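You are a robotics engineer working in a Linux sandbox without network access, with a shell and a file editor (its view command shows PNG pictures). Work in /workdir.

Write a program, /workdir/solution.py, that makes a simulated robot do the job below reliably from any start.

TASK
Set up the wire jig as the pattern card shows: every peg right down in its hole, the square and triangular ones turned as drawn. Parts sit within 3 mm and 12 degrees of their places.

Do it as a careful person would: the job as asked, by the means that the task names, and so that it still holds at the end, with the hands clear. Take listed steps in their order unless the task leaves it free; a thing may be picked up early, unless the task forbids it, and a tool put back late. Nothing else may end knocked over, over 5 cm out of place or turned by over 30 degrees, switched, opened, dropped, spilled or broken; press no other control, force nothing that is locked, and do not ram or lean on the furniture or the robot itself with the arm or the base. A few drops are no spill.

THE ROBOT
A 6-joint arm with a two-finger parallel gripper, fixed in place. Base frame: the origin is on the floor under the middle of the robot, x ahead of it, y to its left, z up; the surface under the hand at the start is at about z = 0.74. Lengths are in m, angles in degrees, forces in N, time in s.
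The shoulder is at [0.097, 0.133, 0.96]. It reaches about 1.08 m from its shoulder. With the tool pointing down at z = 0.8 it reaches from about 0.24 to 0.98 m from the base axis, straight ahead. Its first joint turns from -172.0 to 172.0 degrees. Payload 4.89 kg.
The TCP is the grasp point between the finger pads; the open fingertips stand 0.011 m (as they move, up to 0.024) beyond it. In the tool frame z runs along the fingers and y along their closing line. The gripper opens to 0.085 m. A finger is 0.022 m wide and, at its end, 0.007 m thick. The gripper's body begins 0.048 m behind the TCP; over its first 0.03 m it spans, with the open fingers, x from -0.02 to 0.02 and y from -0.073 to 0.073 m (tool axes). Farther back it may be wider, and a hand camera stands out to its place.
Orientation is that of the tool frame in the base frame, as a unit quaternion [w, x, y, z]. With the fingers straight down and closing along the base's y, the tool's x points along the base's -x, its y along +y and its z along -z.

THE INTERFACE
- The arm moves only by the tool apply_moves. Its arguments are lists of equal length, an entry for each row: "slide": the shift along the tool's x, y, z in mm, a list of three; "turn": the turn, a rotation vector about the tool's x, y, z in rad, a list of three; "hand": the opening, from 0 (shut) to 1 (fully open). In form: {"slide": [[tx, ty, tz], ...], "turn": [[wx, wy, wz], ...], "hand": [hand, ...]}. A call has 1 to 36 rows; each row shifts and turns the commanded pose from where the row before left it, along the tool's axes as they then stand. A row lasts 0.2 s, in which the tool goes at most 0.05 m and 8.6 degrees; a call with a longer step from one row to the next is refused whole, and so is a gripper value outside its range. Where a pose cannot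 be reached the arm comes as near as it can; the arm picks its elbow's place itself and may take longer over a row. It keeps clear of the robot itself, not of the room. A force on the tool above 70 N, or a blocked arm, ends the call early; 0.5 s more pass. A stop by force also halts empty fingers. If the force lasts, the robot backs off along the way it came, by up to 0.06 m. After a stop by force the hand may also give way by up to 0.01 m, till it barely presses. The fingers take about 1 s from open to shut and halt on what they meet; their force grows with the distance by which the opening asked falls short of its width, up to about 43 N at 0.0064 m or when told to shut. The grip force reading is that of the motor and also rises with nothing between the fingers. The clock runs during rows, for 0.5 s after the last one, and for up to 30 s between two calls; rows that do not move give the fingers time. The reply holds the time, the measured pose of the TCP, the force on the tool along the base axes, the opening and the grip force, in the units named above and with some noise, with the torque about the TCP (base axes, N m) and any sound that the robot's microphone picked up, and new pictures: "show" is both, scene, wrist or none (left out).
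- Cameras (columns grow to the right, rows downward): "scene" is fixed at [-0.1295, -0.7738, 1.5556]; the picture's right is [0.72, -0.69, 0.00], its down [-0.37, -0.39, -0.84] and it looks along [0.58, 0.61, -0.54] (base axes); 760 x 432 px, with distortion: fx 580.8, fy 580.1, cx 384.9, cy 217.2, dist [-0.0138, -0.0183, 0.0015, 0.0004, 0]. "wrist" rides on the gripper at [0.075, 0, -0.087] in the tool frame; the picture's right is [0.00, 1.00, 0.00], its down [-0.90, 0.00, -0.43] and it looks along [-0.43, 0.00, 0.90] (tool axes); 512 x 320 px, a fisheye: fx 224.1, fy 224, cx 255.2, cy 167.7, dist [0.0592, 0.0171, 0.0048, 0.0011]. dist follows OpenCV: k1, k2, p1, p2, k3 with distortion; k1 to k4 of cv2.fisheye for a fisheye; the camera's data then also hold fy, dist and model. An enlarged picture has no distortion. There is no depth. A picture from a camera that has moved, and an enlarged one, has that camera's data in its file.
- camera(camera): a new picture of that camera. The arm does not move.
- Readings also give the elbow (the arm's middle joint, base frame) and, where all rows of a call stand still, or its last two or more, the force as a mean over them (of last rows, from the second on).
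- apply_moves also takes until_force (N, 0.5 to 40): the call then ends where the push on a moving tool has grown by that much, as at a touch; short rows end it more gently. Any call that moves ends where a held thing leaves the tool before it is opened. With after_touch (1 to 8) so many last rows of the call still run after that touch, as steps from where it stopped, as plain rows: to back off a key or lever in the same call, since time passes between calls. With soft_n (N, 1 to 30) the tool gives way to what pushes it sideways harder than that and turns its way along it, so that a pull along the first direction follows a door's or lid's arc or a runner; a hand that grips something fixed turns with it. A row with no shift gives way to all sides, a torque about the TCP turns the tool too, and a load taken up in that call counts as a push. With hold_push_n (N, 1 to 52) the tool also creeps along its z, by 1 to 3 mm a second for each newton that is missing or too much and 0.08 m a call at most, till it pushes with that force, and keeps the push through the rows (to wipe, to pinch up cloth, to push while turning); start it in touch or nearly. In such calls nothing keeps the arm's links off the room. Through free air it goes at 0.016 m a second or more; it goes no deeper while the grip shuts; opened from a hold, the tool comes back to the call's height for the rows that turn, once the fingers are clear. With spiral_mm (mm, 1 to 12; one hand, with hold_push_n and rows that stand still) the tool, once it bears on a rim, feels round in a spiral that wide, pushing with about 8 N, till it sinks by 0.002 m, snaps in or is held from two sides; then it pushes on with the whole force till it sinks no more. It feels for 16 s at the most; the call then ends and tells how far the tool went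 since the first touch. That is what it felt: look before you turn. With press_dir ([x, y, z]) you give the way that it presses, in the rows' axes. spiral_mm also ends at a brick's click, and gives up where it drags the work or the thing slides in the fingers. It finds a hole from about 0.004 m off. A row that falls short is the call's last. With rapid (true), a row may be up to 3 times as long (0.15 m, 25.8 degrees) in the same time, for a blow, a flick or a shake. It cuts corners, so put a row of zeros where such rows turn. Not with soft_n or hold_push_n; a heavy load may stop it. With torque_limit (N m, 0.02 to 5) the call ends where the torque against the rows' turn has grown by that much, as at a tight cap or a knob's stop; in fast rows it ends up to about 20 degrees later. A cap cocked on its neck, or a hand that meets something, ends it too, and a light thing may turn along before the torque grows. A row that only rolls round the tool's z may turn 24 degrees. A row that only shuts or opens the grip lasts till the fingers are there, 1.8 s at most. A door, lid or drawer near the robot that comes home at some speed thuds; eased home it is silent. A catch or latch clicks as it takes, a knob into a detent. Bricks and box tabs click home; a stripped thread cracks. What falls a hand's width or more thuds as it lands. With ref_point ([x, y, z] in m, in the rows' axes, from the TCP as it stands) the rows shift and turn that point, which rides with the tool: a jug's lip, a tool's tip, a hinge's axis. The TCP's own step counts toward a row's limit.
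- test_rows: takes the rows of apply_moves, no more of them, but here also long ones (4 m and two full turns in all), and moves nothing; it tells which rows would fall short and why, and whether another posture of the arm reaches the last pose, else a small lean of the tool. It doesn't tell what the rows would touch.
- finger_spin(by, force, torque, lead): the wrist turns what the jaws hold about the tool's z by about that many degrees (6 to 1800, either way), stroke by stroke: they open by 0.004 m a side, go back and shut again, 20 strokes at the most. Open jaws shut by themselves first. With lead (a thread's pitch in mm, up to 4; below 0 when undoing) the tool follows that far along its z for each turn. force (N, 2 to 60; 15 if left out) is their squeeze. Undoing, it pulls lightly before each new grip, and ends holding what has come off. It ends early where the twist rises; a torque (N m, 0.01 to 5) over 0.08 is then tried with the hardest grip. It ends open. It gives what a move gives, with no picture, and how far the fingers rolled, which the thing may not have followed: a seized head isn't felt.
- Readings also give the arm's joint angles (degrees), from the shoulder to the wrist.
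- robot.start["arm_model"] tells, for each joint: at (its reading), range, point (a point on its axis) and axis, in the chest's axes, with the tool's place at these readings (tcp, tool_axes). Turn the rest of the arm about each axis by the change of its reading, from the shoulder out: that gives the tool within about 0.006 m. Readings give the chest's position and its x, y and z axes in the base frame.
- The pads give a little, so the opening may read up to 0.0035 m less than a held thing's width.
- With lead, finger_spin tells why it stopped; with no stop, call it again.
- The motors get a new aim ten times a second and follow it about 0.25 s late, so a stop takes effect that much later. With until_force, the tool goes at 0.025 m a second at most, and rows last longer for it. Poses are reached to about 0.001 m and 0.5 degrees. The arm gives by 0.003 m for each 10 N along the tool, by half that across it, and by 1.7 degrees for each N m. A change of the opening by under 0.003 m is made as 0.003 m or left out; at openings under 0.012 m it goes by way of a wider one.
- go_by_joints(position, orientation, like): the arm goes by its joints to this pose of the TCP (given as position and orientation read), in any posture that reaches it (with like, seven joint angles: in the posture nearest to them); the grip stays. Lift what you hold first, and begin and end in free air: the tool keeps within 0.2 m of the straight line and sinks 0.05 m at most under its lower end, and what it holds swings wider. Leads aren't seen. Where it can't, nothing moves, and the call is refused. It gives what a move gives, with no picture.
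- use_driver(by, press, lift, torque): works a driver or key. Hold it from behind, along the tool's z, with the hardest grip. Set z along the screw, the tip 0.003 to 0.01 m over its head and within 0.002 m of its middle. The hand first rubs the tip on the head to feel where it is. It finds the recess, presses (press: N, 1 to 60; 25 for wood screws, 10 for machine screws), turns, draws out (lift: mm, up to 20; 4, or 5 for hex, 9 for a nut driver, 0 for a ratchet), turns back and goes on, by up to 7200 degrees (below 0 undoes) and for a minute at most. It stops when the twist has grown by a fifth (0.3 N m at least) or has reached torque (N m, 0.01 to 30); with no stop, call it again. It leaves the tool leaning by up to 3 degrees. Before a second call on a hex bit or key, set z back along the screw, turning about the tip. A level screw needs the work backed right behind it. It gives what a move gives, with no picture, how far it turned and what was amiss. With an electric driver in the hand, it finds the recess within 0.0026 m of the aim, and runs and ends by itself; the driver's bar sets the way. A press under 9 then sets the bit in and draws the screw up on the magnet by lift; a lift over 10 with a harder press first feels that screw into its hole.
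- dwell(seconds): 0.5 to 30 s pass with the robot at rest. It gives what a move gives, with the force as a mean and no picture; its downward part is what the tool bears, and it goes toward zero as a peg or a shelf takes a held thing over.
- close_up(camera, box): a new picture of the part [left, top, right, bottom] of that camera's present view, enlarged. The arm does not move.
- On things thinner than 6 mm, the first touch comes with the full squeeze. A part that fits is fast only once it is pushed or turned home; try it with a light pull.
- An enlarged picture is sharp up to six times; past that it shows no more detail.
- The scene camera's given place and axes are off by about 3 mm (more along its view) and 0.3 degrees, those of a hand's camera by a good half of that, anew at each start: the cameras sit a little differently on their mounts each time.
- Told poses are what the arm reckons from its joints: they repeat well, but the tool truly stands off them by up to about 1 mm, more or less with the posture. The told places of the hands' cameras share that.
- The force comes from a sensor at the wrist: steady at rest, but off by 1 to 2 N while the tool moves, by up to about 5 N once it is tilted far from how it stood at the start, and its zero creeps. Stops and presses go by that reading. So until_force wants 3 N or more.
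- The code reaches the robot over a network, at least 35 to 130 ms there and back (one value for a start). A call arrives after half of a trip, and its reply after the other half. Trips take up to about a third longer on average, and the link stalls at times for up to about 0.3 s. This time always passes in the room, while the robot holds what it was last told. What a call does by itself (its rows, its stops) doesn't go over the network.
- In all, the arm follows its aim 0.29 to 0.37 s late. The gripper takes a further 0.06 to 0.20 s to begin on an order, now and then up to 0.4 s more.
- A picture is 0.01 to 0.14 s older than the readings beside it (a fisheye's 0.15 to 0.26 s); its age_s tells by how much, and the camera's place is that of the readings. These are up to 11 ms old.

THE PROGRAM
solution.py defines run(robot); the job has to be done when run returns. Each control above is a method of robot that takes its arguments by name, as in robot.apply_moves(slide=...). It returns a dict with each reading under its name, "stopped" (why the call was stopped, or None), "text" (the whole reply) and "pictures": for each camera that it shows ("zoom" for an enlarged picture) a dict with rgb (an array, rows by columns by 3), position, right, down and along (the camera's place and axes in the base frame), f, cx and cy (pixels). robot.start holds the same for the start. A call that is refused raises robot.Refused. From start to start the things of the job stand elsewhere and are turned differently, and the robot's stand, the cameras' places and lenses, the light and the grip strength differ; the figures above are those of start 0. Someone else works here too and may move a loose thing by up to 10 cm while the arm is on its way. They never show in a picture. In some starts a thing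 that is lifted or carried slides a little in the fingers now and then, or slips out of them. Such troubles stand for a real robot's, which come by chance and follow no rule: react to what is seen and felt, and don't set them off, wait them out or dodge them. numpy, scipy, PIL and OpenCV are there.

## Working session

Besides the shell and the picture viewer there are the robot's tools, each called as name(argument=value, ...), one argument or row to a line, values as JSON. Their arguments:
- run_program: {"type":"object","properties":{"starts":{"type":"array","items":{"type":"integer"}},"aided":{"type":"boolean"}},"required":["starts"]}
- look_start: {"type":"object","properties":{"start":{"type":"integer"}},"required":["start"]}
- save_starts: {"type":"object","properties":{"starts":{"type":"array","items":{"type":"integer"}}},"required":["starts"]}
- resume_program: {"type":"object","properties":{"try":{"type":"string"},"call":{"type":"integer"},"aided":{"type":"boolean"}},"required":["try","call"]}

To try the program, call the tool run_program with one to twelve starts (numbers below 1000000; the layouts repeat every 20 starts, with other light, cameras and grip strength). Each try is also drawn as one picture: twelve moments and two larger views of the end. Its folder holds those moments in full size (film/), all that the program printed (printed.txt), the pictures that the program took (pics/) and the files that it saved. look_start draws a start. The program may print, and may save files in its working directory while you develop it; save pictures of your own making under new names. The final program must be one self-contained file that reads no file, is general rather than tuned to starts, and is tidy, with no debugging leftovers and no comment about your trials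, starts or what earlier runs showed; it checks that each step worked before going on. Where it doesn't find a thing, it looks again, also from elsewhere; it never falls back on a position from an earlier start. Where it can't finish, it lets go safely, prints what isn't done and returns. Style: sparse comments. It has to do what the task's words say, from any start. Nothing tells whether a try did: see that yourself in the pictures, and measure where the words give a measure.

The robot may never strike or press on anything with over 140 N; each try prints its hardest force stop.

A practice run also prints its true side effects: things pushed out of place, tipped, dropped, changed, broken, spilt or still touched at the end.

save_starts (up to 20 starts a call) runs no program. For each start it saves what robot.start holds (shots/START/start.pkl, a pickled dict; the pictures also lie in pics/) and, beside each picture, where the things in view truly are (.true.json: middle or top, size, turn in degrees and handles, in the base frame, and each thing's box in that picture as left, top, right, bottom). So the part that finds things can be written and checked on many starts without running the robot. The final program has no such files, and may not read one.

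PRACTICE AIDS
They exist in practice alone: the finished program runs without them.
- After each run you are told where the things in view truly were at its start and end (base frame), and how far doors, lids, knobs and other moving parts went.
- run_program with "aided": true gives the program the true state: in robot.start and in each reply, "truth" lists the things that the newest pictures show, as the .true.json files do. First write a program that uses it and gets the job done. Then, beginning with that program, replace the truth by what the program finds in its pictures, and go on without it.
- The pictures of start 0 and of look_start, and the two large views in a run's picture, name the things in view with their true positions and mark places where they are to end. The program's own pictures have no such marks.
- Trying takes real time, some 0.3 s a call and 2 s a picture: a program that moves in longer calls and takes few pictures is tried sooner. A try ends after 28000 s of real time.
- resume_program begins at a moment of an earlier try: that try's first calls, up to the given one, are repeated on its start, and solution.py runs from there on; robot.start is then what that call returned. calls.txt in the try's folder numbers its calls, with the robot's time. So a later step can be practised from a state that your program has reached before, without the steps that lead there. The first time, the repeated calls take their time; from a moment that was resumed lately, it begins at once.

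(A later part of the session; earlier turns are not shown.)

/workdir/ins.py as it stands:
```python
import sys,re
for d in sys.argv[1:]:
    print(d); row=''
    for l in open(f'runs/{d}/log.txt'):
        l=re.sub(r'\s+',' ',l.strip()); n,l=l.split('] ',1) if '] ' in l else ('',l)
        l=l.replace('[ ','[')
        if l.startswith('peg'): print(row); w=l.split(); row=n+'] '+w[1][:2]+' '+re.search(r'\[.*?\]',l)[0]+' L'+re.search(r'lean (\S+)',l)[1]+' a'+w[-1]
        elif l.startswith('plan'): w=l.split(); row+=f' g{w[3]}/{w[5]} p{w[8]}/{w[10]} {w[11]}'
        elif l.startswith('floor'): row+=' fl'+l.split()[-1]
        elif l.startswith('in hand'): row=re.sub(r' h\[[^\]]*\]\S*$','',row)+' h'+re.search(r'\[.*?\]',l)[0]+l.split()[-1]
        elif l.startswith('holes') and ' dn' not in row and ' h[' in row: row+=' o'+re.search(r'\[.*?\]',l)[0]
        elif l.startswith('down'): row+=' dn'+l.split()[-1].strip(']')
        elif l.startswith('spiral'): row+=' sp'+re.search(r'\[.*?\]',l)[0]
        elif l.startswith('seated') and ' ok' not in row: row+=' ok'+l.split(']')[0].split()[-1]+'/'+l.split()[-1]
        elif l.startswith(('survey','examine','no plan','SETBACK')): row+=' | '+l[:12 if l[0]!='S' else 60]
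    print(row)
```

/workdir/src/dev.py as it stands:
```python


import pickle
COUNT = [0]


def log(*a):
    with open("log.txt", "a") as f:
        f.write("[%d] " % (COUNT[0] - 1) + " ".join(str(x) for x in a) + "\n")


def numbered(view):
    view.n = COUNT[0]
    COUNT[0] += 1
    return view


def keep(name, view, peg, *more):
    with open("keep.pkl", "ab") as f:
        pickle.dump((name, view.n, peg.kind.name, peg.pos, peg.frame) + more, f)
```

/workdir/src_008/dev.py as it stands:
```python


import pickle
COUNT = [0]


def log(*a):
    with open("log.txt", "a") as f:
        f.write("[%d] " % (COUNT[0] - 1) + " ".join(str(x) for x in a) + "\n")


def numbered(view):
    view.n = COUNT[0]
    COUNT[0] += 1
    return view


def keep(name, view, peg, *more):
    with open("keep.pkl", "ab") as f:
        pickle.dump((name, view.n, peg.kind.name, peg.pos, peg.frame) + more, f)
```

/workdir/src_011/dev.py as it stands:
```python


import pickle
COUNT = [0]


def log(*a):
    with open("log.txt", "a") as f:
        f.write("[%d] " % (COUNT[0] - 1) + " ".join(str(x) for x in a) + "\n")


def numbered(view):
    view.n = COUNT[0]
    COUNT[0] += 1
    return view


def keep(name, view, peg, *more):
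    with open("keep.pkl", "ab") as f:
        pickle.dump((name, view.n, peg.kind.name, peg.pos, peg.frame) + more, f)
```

```bash
cd /workdir && for n in 42 40 43 44 45 46; do echo $n $(grep "holes" runs/017_start$n/log.txt | sed -n '1,2p' | cut -d' ' -f4-) ... $(grep "holes" runs/017_start$n/log.txt | tail -2| cut -d' ' -f4-); done; grep -v "apply\|holes\|seated?" runs/017_start44/log.txt | cut -c1-200 | grep "survey\|no plan\|SETB\|TEST\|chart\|card\|\] peg med" | tail -30; grep -A3 "\] *down" runs/017_start45/log.txt | grep "until_force': 4" | cut -c1-150 | head -14; python3 ins.py 017_start42 2>/dev/null | tail -5
```

```text
42 holes 8 [-0.02 -0.44 0.33] holes 8 [0.22 0.26 0.61] ... holes 47 [-0.02 0.16 0.18] holes 48 [-0.1 0.44 0.23]
40 holes 4 [0.03 0.48 0.02] holes 6 [0.14 0.16 0.27] ... holes 48 [0.26 0.05 0.41] holes 48 [ 0.13 -0.02 0.45]
43 holes 6 [-0.04 0.11 0.45] holes 11 [0.36 0.01 0.42] ... holes 47 [0.24 0.03 0.19] holes 47 [-0.16 -0.07 0.27]
44 holes 15 [ 0.13 -0.16 0.08] holes 7 [ 0.27 -0.02 0.29] ... holes 48 [-0.15 0.33 0.05] holes 48 [ 0.03 0.14 -0.11]
45 holes 7 [-0.54 -0.11 0.54] holes 10 [-0.25 -0.1 0.27] ... holes 48 [-0.4 0.2 -0.24] holes 46 [-0.61 0.5 0.08]
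46 holes 3 [ 0.64 -0.3 0.3 ] holes 11 [ 0.35 -0.08 -0.12] ... holes 48 [-0.34 0.3 0.12] holes 48 [-0.21 0.23 -0.23]
[48] SETBACK practice drop
[53] survey 10 [('tr', 627, 180), ('sq', 628, -310), ('sq', 571, 129), ('sm', 627, 231), ('sm', 571, 180), ('sm', 572, -259), ('sm', 572, -210), ('sm', 682, -260), ('sm', 682, 131), ('me', 628, 129)]
[100] peg medium round [627.2 131.4 773.2] lean 0.1 pin 178 face -7.2 agree 0.78
[100] TEST DROP medium round [691. -73. 848.]
[100] SETBACK practice drop
[105] survey 1 [('me', 789, -4)]
[108] peg medium round [797.9  -2.1 747.6] lean 90.0 pin 91 face 96.1 agree 0.56
[108]   no plan
[111] peg medium round [797.1  -2.4 748.8] lean 90.0 pin 91 face 84.5 agree 0.57
[111]   no plan
[116] survey 1 [('me', 789, -4)]
[119] peg medium round [797.5  -2.1 748.2] lean 90.0 pin 91 face 110.6 agree 0.57
[119]   no plan
[122] peg medium round [797.5  -2.4 748.5] lean 90.0 pin 90 face 81.1 agree 0.59
[122]   no plan
[127] survey 1 [('me', 788, -4)]
[130] peg medium round [797.6  -2.2 748.1] lean 90.0 pin 90 face 80.7 agree 0.60
[130]   no plan
[133] peg medium round [797.4  -2.3 748.2] lean 90.0 pin 91 face 69.8 agree 0.59
[133]   no plan
[138] survey 1 [('me', 789, -4)]
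[141] peg medium round [797.6  -2.3 747.8] lean 90.0 pin 91 face 90.1 agree 0.55
[141]   no plan
[144] peg medium round [797.6  -2.3 748.2] lean 90.0 pin 91 face 60.0 agree 0.58
[144]   no plan
[149] survey 1 [('me', 789, -4)]
[152] peg medium round [797.6  -2.  747.9] lean 90.0 pin 90 face 100.4 agree 0.59
[152]   no plan
[155] peg medium round [797.5  -2.2 748. ] lean 90.0 pin 90 face 70.6 agree 0.59
[155]   no plan
[15]    apply 9 {'until_force': 4} [605.6 -93.3 796.5] 0.018 [0.7, -1.2, 0.3] stopped in row 6: the force on the tool changed by as much a
[27]    apply 9 {'until_force': 4} [ 641.7 -111.6  796. ] 0.012 [0.3, -1.4, 0.3] stopped in row 6: the force on the tool changed by as much a
[32]    apply 9 {'until_force': 4} [623.5 -38.9 802.7] 0.0256 [0.0, -0.4, -0.6] stopped in row 9: the force on the tool changed by as much a
[37]    apply 9 {'until_force': 4} [605.8  14.8 797.4] 0.018 [0.2, -1.7, -0.1] stopped in row 6: the force on the tool changed by as much a
[57]    apply 9 {'until_force': 4} [570.3 -32.3 805.4] 0.0196 [-0.3, -0.4, -0.1] None
[77]    apply 9 {'until_force': 4} [660.2  -1.9 800.5] 0.0161 [-1.1, -1.1, -0.2] stopped in row 8: the force on the tool changed by as much a
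[82]    apply 9 {'until_force': 4} [641.9  33.  799.7] 0.012 [-0.3, -1.4, -0.3] stopped in row 6: the force on the tool changed by as much a
[87]    apply 9 {'until_force': 4} [ 678.3 -111.2  798.6] 0.012 [0.6, -1.5, -0.2] stopped in row 7: the force on the tool changed by as much a
[92]    apply 9 {'until_force': 4} [677.7  33.3 797.4] 0.012 [0.5, -1.0, -0.3] stopped in row 7: the force on the tool changed by as much a
[97]    apply 9 {'until_force': 4} [569.9 -75.4 799.4] 0.012 [1.5, -1.0, 0.1] stopped in row 6: the force on the tool changed by as much a
[102]    apply 9 {'until_force': 4} [570.5  -2.6 800. ] 0.012 [0.0, -0.7, -0.1] stopped in row 8: the force on the tool changed by as much a
[125] la [724.5 -354.6 783.8] L0.4 a0.99 g0/0 p0/0 E4 h[-0.21 0.39 -0.11][196] o[0.35 0.22 0.25] dn0.69 ok-0.6/0.92
[130] me [670.6 126.6 783.8] L0.5 a0.85 g0/0 p0/0 E7 h[0. 0.35 0.04][140] o[0.27 0.08 0.16] dn0.56 ok0.3/0.88
[135] tr [729.2 41.2 769.7] L89.9 a0.85 g-37/0 p0/0 None fl-2.2
[138] tr [707.1 -190.6 794.5] L90.1 a0.94 g-89/40 p-60/-50 E1 h[0.32 -0.05 0.24][294] o[0.29 0.06 0.55] dn sp[-0.32 -1.15 1.6 ] ok-0.6/0.83
[143] sm [668.9 -358.3 774. ] L0.2 a0.96 g-30/0 p30/0 G1 h[-0.25 0.16 -0.18][44] o[0.29 0.19 0.46] dn8.81 sp[-1.17 -1.41 0.31] ok-0.3/0.99
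```

View /workdir/runs/017_start44/film.png

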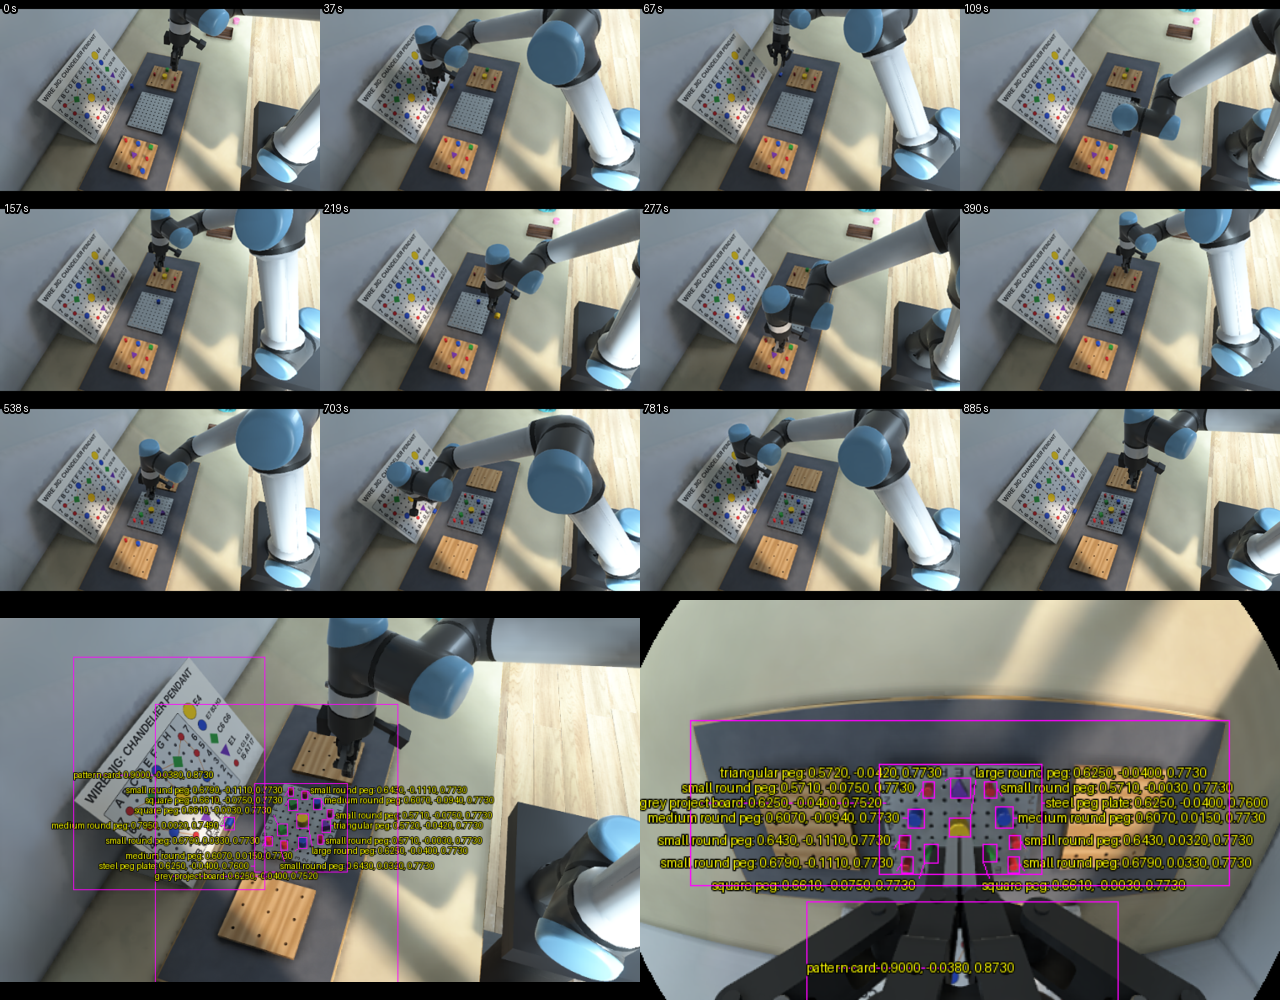

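```bash
cd /workdir && ls && wc -l src/*.py && cat build.py
```

```text
base.py
build.py
ed.py
ev.py
ev2.py
ins.py
ld.py
mc.py
mc2.py
mont.py
pics
rp.py
runs
shots
solution.py
src
src_008
src_011
start0
t1.py
t10.py
t2.py
t3.py
t4.py
t5.py
t6.py
t7.py
t8.py
t9.py
t_cal.py
t_card0.py
t_fit.py
t_fit2.py
t_fit3.py
t_plan.py
v
x_drop.py
x_resume.py
x_spiral.py
   21 src/dev.py
  209 src/p1_vision.py
  227 src/p2_pegs.py
  324 src/p3_plan.py
  128 src/p4_arm.py
  394 src/p5_job.py
 1303 total
import sys
parts=[open(f'src/{n}.py').read() for n in ('p1_vision','p2_pegs','p3_plan','p4_arm','p5_job')]
s=''.join(parts)
if len(sys.argv)>1 and sys.argv[1]=='final':
    s=''.join(l for l in s.splitlines(True) if '# dbg' not in l)
else:
    s+=open('src/dev.py').read()
    for extra in sys.argv[1:]: s+=open(extra).read()
open('solution.py','w').write(s)
print(len(s.splitlines()),'lines')
```

```bash
cd /workdir && cat src/p1_vision.py src/p2_pegs.py
```

```text
"""Sets up the wire jig: reads the pattern card, then seats every peg in its hole."""
from collections import namedtuple
from functools import lru_cache
from itertools import islice, product

import cv2
import numpy as np
from scipy.ndimage import map_coordinates
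from scipy.optimize import least_squares
from scipy.spatial import cKDTree
from scipy.spatial.transform import Rotation

MM = 0.001
UP = np.array([0.0, 0.0, 1.0])

# Sizes of the parts.
TABLE_Z = 0.74
BOARD_T, HOLDER_T, PLATE_T = 12 * MM, 12 * MM, 16 * MM
PLATE_HALF = (80 * MM, 98 * MM)
ROWS, COLS, PITCH, HOLE_D = 7, 9, 18 * MM, 5.7 * MM
CARD_PITCH, CARD_DOT = 27 * MM, 7 * MM
HEAD, PIN, PIN_R = 20 * MM, 9.5 * MM, 2.4 * MM
ALL_SLOTS = list(product(range(ROWS), range(COLS)))
SLOTS = np.array(ALL_SLOTS)

# The hand: pads in the tool frame, and the turns that keep camera and wrist clear of the table.
DOWN, ACROSS = np.diag([-1.0, 1.0, -1.0]), np.array([0.0, 1.0, 0.0])
FULL_GAP, FINGERTIP, PAD_HALF = 85 * MM, 24.8 * MM, 11 * MM
MAX_YAW, TILTS = 120, (-50, 40)
STILL = [0.0, 0.0, 0.0]

# How far a fit may shift (mm) and turn (degrees) a peg along the base axes.
RESTING, LEANING = (30, 30, 30, 0.2, 0.2, 90), (30, 30, 30, 60, 60, 90)
SEATED = (0.3, 0.3, 2, 0.3, 0.3, 15)


def rot_z(deg):
    c, s = np.cos(np.radians(deg)), np.sin(np.radians(deg))
    return np.array([[c, -s, 0], [s, c, 0], [0, 0, 1]])


def rot_y(deg):
    c, s = np.cos(np.radians(deg)), np.sin(np.radians(deg))
    return np.array([[c, 0, s], [0, 1, 0], [-s, 0, c]])


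def rot(vec):
    return cv2.Rodrigues(np.asarray(vec, float))[0]


def unit(v):
    return v / np.linalg.norm(v)


def wrap(deg, period=360.0):
    return (deg + period / 2) % period - period / 2


def bearing(v):
    return np.degrees(np.arctan2(v[1], v[0]))


class Kind:
    """A sort of peg. Its frame sits in the middle of the head, z away from the pin, x through a face."""

    def __init__(self, name, sides, inradius, hue, saturation):
        self.name, self.sides, self.hue, self.saturation = name, sides, hue, saturation
        self.period, self.grip_period = 360 / max(sides, 1), 360 / np.lcm(max(sides, 1), 2)
        if sides:
            edge = 0.95 * MM
            centres = np.radians((np.arange(sides) + 0.5) * self.period)
            arcs = (centres[:, None] + np.radians(self.period) * np.linspace(-0.5, 0.5, 5)).ravel()
            core = np.repeat(self.ring(centres), 5, 0) * (inradius - edge) / np.cos(np.pi / sides)
            levels = [(core + self.ring(arcs) * edge * np.cos(a), s * (HEAD / 2 - edge + edge * np.sin(a)))
                      for s in (-1, 1) for a in (0, np.pi / 4, np.pi / 2)]
        else:
            ring = self.ring(np.linspace(0, 2 * np.pi, 40, endpoint=False))
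            levels = [(ring * inradius, -HEAD / 2), (ring * inradius, HEAD / 2 - MM),
                      (ring * (inradius - MM), HEAD / 2)]
        self.hull = np.vstack([p + UP * z for p, z in levels])
        normals = np.vstack([UP, -UP, self.ring(np.radians(np.arange(sides) * self.period))])
        self.faces = [(n, self.hull @ n > (self.hull @ n).max() - 1.05 * MM) for n in normals]
        self.bound = np.linalg.norm(self.hull, axis=1).max()

    @staticmethod
    def ring(angles):
        return np.stack([np.cos(angles), np.sin(angles), 0 * angles], -1)


KINDS = [Kind("large round", 0, 13 * MM, (30, 90), 0.50),
         Kind("medium round", 0, 9 * MM, (196, 256), 0.58),
         Kind("triangular", 3, 6.6 * MM, (236, 315), 0.35),
         Kind("square", 4, 8 * MM, (80, 180), 0.40),
         Kind("small round", 0, 6 * MM, (325, 389), 0.42)]


class View:
    """An undistorted picture; mount is the camera's error (shift, turn) in its own axes."""

    def __init__(self, picture, mount=np.zeros(6)):
        self.rgb = np.ascontiguousarray(picture["rgb"])
        self.f, self.centre = picture["f"], np.array([picture["cx"], picture["cy"]])
        self.told = (np.array(picture["position"]),
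                     np.array([picture["right"], picture["down"], picture["along"]]).T)
        self.hsv = cv2.cvtColor(cv2.GaussianBlur(self.rgb.astype(np.float32), (0, 0), 0.8), cv2.COLOR_RGB2HSV)
        self.remount(mount)

    def remount(self, mount):
        self.pos = self.told[0] + self.told[1] @ mount[:3]
        self.axes = self.told[1] @ rot(mount[3:])

    def project(self, points):
        d = (points - self.pos) @ self.axes
        return self.centre + self.f * d[..., :2] / np.maximum(d[..., 2:], 1e-3)

    def cast(self, pixels, point, normal=UP):
        xy = (pixels - self.centre) / self.f
        rays = np.concatenate([xy, np.ones_like(xy[..., :1])], -1) @ self.axes.T
        return self.pos + rays * ((point - self.pos) @ normal / (rays @ normal))[..., None]

    def sight(self, point):
        return unit(point - self.pos)

    def scale(self, point):
        return self.f / ((point - self.pos) @ self.axes[:, 2])

    def shows(self, pixels, margin=2):
        return np.all((pixels >= margin) & (pixels < np.array(self.rgb.shape[1::-1]) - 1 - margin), -1)

    def sample(self, pixels):
        at = [pixels[..., 1], pixels[..., 0]]
        return np.stack([map_coordinates(self.rgb[..., k], at, float, 1, "nearest") for k in range(3)], -1)

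    def mask(self, kind, lenience=1.0):
        """Pixels of a kind's colour; near the ends of its hue range they have to be more saturated."""
        hue, saturation, value = np.moveaxis(self.hsv, -1, 0)
        depth = np.ptp(kind.hue) / 2 - np.abs(wrap(hue - np.mean(kind.hue)))
        strength = np.minimum(depth / 20, 1) * saturation
        return ((strength > kind.saturation * lenience) & (value * saturation > 12)).astype(np.uint8)


def outlines(mask, least):
    found, tree = cv2.findContours(mask, cv2.RETR_CCOMP, cv2.CHAIN_APPROX_NONE)
    return [c[:, 0].astype(float) for i, c in enumerate(found) if tree[0, i, 3] < 0 and cv2.contourArea(c) >= least]


def centroid(outline):
    m = cv2.moments(outline.astype(np.float32))
    return np.array([m["m10"], m["m01"]]) / m["m00"]


def dark_dots(view, point, frame, diameter, spread):
    """Pixels of the round dark spots of about that diameter on the plane through point."""
    size = int(np.clip(diameter * view.scale(point) * 1.8, 9, 101)) | 1
    grey = cv2.GaussianBlur(view.rgb.max(-1).astype(np.float32), (0, 0), max(0.7, size / 50))
    ground = cv2.morphologyEx(grey, cv2.MORPH_CLOSE, np.ones((size, size), np.uint8))
    ground = cv2.GaussianBlur(ground, (0, 0), size / 6)
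    dark = cv2.morphologyEx((grey < 0.7 * ground).astype(np.uint8), cv2.MORPH_OPEN, np.ones((3, 3), np.uint8))
    dots = []
    for outline in outlines(dark, 5):
        if len(outline) < 6 or not view.shows(outline, 1).all():
            continue
        flat = (view.cast(outline, point, frame[:, 2]) - point) @ frame[:, :2]
        if np.ptp(flat, axis=0).max() > 3 * diameter:
            continue
        half_pixel = 0.5 / view.scale(view.cast(outline[0], point, frame[:, 2]))
        middle = centroid(flat * 1000) / 1000
        radii = np.linalg.norm(flat - middle, axis=1)
        if (abs(np.log(2 * (radii.mean() + half_pixel) / diameter)) < spread
                and radii.std() < 0.07 * radii.mean() + 0.7 * half_pixel):
            dots.append(view.project(point + frame[:, :2] @ middle))
    return np.array(dots).reshape(-1, 2)


def find_grid(points, pitch):
    """Picks the hole grid out of plane points (x up the rows, y to the left): indices and their (row, column)."""
    best = (np.zeros(0, int), np.zeros((0, 2), int))
    if len(points) < 9:
        return best
    dist, near = cKDTree(points).query(points, 5)
    seeds = [i for i in np.argsort(np.ptp(dist[:, 1:], axis=1)) if abs(np.log(dist[i, 1] / pitch)) < 0.4]
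    for seed in seeds[:12]:
        steps = points[near[seed, 1:]] - points[seed]
        basis = np.array([steps[np.argmax(steps[:, 0])], steps[np.argmin(steps[:, 1])]])
        if abs(np.linalg.det(basis)) < 0.3 * pitch ** 2:
            continue
        cells = (points - points[seed]) @ np.linalg.inv(basis)
        for reach in (1, 2, 3, 5, 8, 8):
            whole = np.round(cells)
            on = (np.abs(cells - whole).max(1) < 0.15) & (np.abs(whole).max(1) <= reach)
            mapping = cv2.findHomography(points[on], whole[on])[0] if on.sum() >= 6 else None
            if mapping is not None:
                cells = cv2.perspectiveTransform(points[None], mapping)[0]
        for corner in -SLOTS:
            slots = (whole - corner).astype(int)
            inside = on & np.all((slots >= 0) & (slots < (ROWS, COLS)), 1)
            if inside.sum() > len(best[0]):
                best = np.flatnonzero(inside), slots[inside]
    return best


def grid_points(slots, pitch):
    slots = np.asarray(slots, float)
    return np.stack([slots[..., 0] - ROWS // 2, COLS // 2 - slots[..., 1], 0 * slots[..., 0]], -1) * pitch


def is_whole_grid(slots):
    rows, cols = np.bincount(slots[:, 0], minlength=ROWS), np.bincount(slots[:, 1], minlength=COLS)
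    return len(slots) >= 32 and min(rows[0], rows[-1], cols[0], cols[-1]) >= 2


class Peg:
    def __init__(self, kind, pos, frame=np.eye(3)):
        self.kind, self.pos, self.frame, self.axis = kind, pos, frame, frame[:, 2]
        self.head = pos + kind.hull @ frame.T
        self.tip = pos - self.axis * (HEAD / 2 + PIN)
        self.lean = np.degrees(np.arccos(np.clip(self.axis[2], -1, 1)))

    def points(self):
        return np.vstack([self.head, self.tip])

    def out_of(self, pos, frame):
        return Peg(self.kind, pos + frame @ self.pos, frame @ self.frame)

    def within(self, pos, frame):
        return Peg(self.kind, (self.pos - pos) @ frame, frame.T @ self.frame)

    def support(self, direction):
        """The middle of what a flat pad touches when it comes against that direction."""
        extent = self.points() @ direction
        return self.points()[extent > extent.max() - 0.3 * MM].mean(0)

    def flipped(self):
        return Peg(self.kind, self.pos, self.frame * (1, -1, -1))


def convex(points):
    return points[cv2.convexHull((points - points[0]).astype(np.float32), returnPoints=False)[:, 0]]


def sides(polygon):
    steps = np.roll(polygon, -1, 0) - polygon
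    normals = steps[:, ::-1] * (1, -1) / np.linalg.norm(steps, axis=1)[:, None]
    return normals, (normals * polygon).sum(1)


def beyond(polygon, points):
    normals, offsets = sides(polygon)
    return (points @ normals.T - offsets).max(-1)


def blobs(view, kind, point, known, lenience=1.0):
    """Outlines of the patches of a kind's colour, leaving out the known pegs."""
    mask, scale = view.mask(kind, lenience), view.scale(point)
    for peg in known:
        if peg.kind is kind:
            shape = convex(view.project(peg.head)).round().astype(np.int32)
            cv2.fillConvexPoly(mask, shape, 0)
            cv2.polylines(mask, [shape], True, 0, int(3 * MM * scale) + 2)
    size = int(1.5 * MM * scale) | 1
    mask = cv2.morphologyEx(mask, cv2.MORPH_OPEN, cv2.getStructuringElement(cv2.MORPH_ELLIPSE, (size, size)))
    return outlines(mask, (6 * MM * scale) ** 2)


def sharpened(view, outline):
    """Moves each point of an outline to where the colour is half way from inside to outside.

    Also gives the step in colour at each point, or zero where the edge is soft."""
    normals = (np.roll(outline, 3, 0) - np.roll(outline, -3, 0))[:, ::-1] * (1, -1)
    normals /= np.linalg.norm(normals, axis=1)[:, None] + 1e-9
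    colours = view.sample(outline[:, None] + normals[:, None] * np.linspace(-4, 4, 17)[:, None])
    colours -= colours[:, -2:].mean(1, keepdims=True)
    inner = colours[:, :2].mean(1, keepdims=True)
    step = np.linalg.norm(inner, axis=-1)
    share = np.clip((colours * inner).sum(-1) / (step ** 2 + 1e-9), 0, 1)
    step = step[:, 0] * (step[:, 0] > max(12, np.percentile(step, 80) / 5))
    return outline + normals * (share.sum(1, keepdims=True) / 2 - 4.25), step


def peg_edge(view, kind, point, reach, known):
    """Points on the convex parts of the crispest outline of the peg that is seen nearest to point."""
    best, best_score, scale = None, 0, view.scale(point)
    for lenience in (1.15, 1.0, 0.85, 0.7):
        found = blobs(view, kind, point, known, lenience)
        gaps = [-cv2.pointPolygonTest(b.astype(np.float32), tuple(view.project(point)), True) for b in found]
        if not found or min(gaps) > reach * scale:
            continue
        outline = found[np.argmin(gaps)]
        edge, step = sharpened(view, outline)
        keep = (beyond(convex(outline), outline) > -2.5) & view.shows(outline, 5) & (step > 0)
        score = np.sqrt(step[keep]).sum()
        if keep.sum() >= 20 and score > best_score and np.ptp(outline, axis=0).max() < 3 * kind.bound * scale:
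            best, best_score = edge[keep], score
    return best


def edge_errors(peg, view, edge):
    """Distances in mm to the peg's outline or that of a face: walls seen aslant mirror the ground and drop out."""
    pixels, eye = view.project(peg.head), (view.pos - peg.pos) @ peg.frame
    shapes = [pixels] + [pixels[corners] for normal, corners in peg.kind.faces if normal @ eye > 0.02]
    errors = np.array([beyond(convex(shape), edge) for shape in shapes])
    return errors[np.abs(errors).argmin(0), np.arange(len(edge))] / view.scale(peg.pos) / MM


def soften(errors, knee):
    return np.sign(errors) * knee * np.sqrt(np.log1p((errors / knee) ** 2))


def fit_peg(guess, sights, slack, axes=np.eye(3), sigma=0.04, start=np.zeros(6)):
    """Fits a peg to (view, edge) pairs; slack is how far it may shift and turn along the axes, in mm and degrees."""
    sparse = [(view, edge[::max(1, len(edge) // 70)]) for view, edge in sights]

    def pose(x):
        return Peg(guess.kind, guess.pos + axes @ x[:3] * MM, rot(axes @ np.radians(x[3:])) @ guess.frame)

    def misfit(x, knee):
        peg = pose(x)
        return np.concatenate([soften(edge_errors(peg, view, edge), knee) / sigma / np.sqrt(len(edge))
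                               for view, edge in sparse] + [x / slack])

    x = start
    for knee in (1.0, 0.25):
        result = least_squares(misfit, x, args=(knee,), x_scale=[1, 1, 1, 4, 4, 4], ftol=1e-3, max_nfev=20)
        x = result.x
    return pose(x), result.cost


def agreement(peg, sights):
    """The length of edge that fits the peg, less that outside it, as a share of its outline."""
    shares = []
    for view, edge in sights:
        shape = convex(view.project(peg.head))
        tolerance = 0.35 + 1 / (MM * view.scale(peg.pos))
        fitting = np.sum(np.abs(edge_errors(peg, view, edge)) < tolerance)
        outside = np.sum(beyond(shape, edge) / (MM * view.scale(peg.pos)) > 2 * tolerance)
        shares.append((fitting - outside) / np.abs(shape - np.roll(shape, 1, 0)).max(1).sum())
    return np.mean(shares)


def with_pin(peg, view):
    """The peg the right way round, by whether a pin stands out against the end that faces the view."""
    peg = peg if peg.axis @ view.sight(peg.pos) > 0 else peg.flipped()
    across = unit(np.cross(peg.axis, view.sight(peg.pos)))
    line = peg.pos - peg.axis * HEAD / 2 + np.outer(np.linspace(0, 2.5 * MM, 6), np.cross(across, peg.axis))
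    spots = line[:, None] + np.outer([-4, -1.4, -0.7, 0, 0.7, 1.4, 4], across) * MM
    colours = np.log(20 + view.sample(view.project(spots)))
    contrast = np.minimum(*[np.linalg.norm(colours[:, 1:-1] - colours[:, [k]], axis=-1) for k in (0, -1)]).mean()
    log("  pin contrast %.2f facing %.2f" % (contrast, peg.axis @ view.sight(peg.pos)))  # dbg
    return peg if contrast > 0.33 else peg.flipped()


def locate_peg(kind, sights):
    """The pose of a head that may stand, lie or lean, from two views; None if nothing fits."""
    weights, sums = np.zeros((3, 3)), np.zeros(3)
    for view, edge in sights:
        ray = view.axes @ np.r_[(centroid(convex(edge)) - view.centre) / view.f, 1]
        square = np.eye(3) - np.outer(ray, ray) / (ray @ ray)
        weights, sums = weights + square, sums + square @ view.pos
    middle = np.linalg.solve(weights, sums)
    frames = [rot_z(yaw) for yaw in np.arange(3 if kind.sides else 1) * kind.period / 3]
    frames += [rot_z(yaw) @ rot_y(90) for yaw in range(0, 180, 30)]
    peg, cost = min((fit_peg(Peg(kind, middle, frame), sights, RESTING) for frame in frames), key=lambda fit: fit[1])
    if agreement(peg, sights) < 0.8:
        frames += [rot_z(yaw) @ rot_y(40) for yaw in range(0, 360, 60)]
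        leaning = min((fit_peg(Peg(kind, middle, frame), sights, LEANING) for frame in frames), key=lambda fit: fit[1])
        log("  leaning", "%.0f against %.0f" % (leaning[1], cost), "lean %.0f" % leaning[0].lean)  # dbg
        if leaning[1] < 0.6 * cost - 3:
            peg = leaning[0]
    return peg if agreement(peg, sights) > 0.45 else None


def fit_held_peg(view, guess, across, height_felt=False):
    """A held peg's pose from its outline, leaving out the dark parts beside the pads; and how much of it fits."""
    kind, extent, axes = guess.kind, guess.head @ across, rot_z(bearing(across) - 90)
    half_band = (0.5 if kind.sides else 0.38) * np.ptp(extent)

    def in_band(pixels):
        return np.abs(view.cast(pixels, guess.pos, view.axes[:, 2]) @ across - (extent.max() + extent.min()) / 2) < half_band

    edges = [sharpened(view, outline) for outline in outlines(view.mask(kind, 0.85), 100)]
    edge = np.vstack([np.zeros((0, 2))] + [points[(step > 0) & in_band(points)] for points, step in edges])
    pixels = np.stack(np.meshgrid(*[np.arange(0, size, 5) for size in view.rgb.shape[1::-1]]), -1).reshape(-1, 2)
    pixels = pixels[in_band(pixels)]
    votes = view.mask(kind, 0.85) - 1.0 * ((view.mask(kind, 0.3) == 0) & (view.hsv[..., 2] > 70))
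    votes = votes[pixels[:, 1], pixels[:, 0]] * (5 / view.scale(guess.pos)) ** 2 / (2 * half_band)
    way = unit(np.cross(across, view.sight(guess.pos)))
    slides = np.arange(-25, 26) * 0.4
    pegs = [guess.out_of(way * slide * MM, np.eye(3)) for slide in slides]
    covered = np.array([votes[beyond(convex(view.project(peg.head)), pixels) < 0].sum() for peg in pegs])
    errors = np.abs([edge_errors(peg, view, edge) for peg in pegs])
    likelihood = (covered > covered.max() - 2.5 * MM) * (1 - 0.2 * (np.abs(slides) > 1) - 0.02 * np.abs(slides))
    best = np.argmax(np.clip(0.8 - errors, 0, 1).sum(1) * likelihood)
    edge = edge[errors[best] < 1.5]
    if len(edge) < half_band * view.scale(guess.pos):
        return guess, 0
    loose = 0.4 if abs(slides[best]) < 1 else 4
    fits = [fit_peg(guess, [(view, edge)], (loose, 0.6, 0.8 if height_felt else loose, 0.1, tilt, 0.1), axes, 0.15,
                    np.r_[slides[best] * way @ axes, 0, 0, 0]) for tilt in (0.2, 15)]
    peg = fits[int(fits[1][1] < fits[0][1] - 2)][0]
    return peg, np.sum(np.abs(edge_errors(peg, view, edge)) < 0.4)


def read_card(view, point):
    """The card's marks as {(row, column): (kind, turn)}, and its plain dots as pixels and slots."""
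    frame = rot_y(-55)
    dots = dark_dots(view, point, frame, CARD_DOT, 0.5)
    found, slots = find_grid((view.cast(dots, point, frame[:, 2]) - point) @ frame[:, :2], CARD_PITCH)
    if not is_whole_grid(slots):
        return None
    mapping = cv2.findHomography(dots[found], grid_points(slots, 1.0)[:, :2])[0]
    marks = {}
    for kind in KINDS:
        for outline in outlines(view.mask(kind, 0.8), (0.3 * CARD_PITCH * view.scale(point)) ** 2):
            shape = convex(cv2.perspectiveTransform(outline[None], mapping)[0])
            middle = centroid(shape)
            gaps = np.linalg.norm(grid_points(SLOTS, 1.0)[:, :2] - middle, axis=1)
            if gaps.min() < 0.3:
                angles = np.linspace(0, 2 * np.pi, 120, endpoint=False)
                extent = (Kind.ring(angles)[:, :2] @ (shape - middle).T).max(1)
                turn = np.angle(-extent @ np.exp(1j * kind.sides * angles), deg=True) / max(kind.sides, 1)
                marks[ALL_SLOTS[gaps.argmin()]] = kind, turn if kind.sides else 0.0
    if not marks or len(marks) + len(slots) < len(SLOTS) - 4:
        return None
    return marks, dots[found], slots


def card_plane(sights, guess):
    """A point of the card and its normal, from two views of its dots."""
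    def misfit(x):
        frame = rot(x[3:6]) @ rot_y(-55)
        return np.concatenate([(view.project(x[:3] + grid_points(slots, x[6]) @ frame.T) - dots).ravel()
                               for view, dots, slots in sights])

    x = least_squares(misfit, np.r_[guess, 0, 0, 0, CARD_PITCH], x_scale="jac").x
    log("card pitch", x[6])  # dbg
    return x[:3], rot(x[3:6]) @ rot_y(-55)[:, 2]
```

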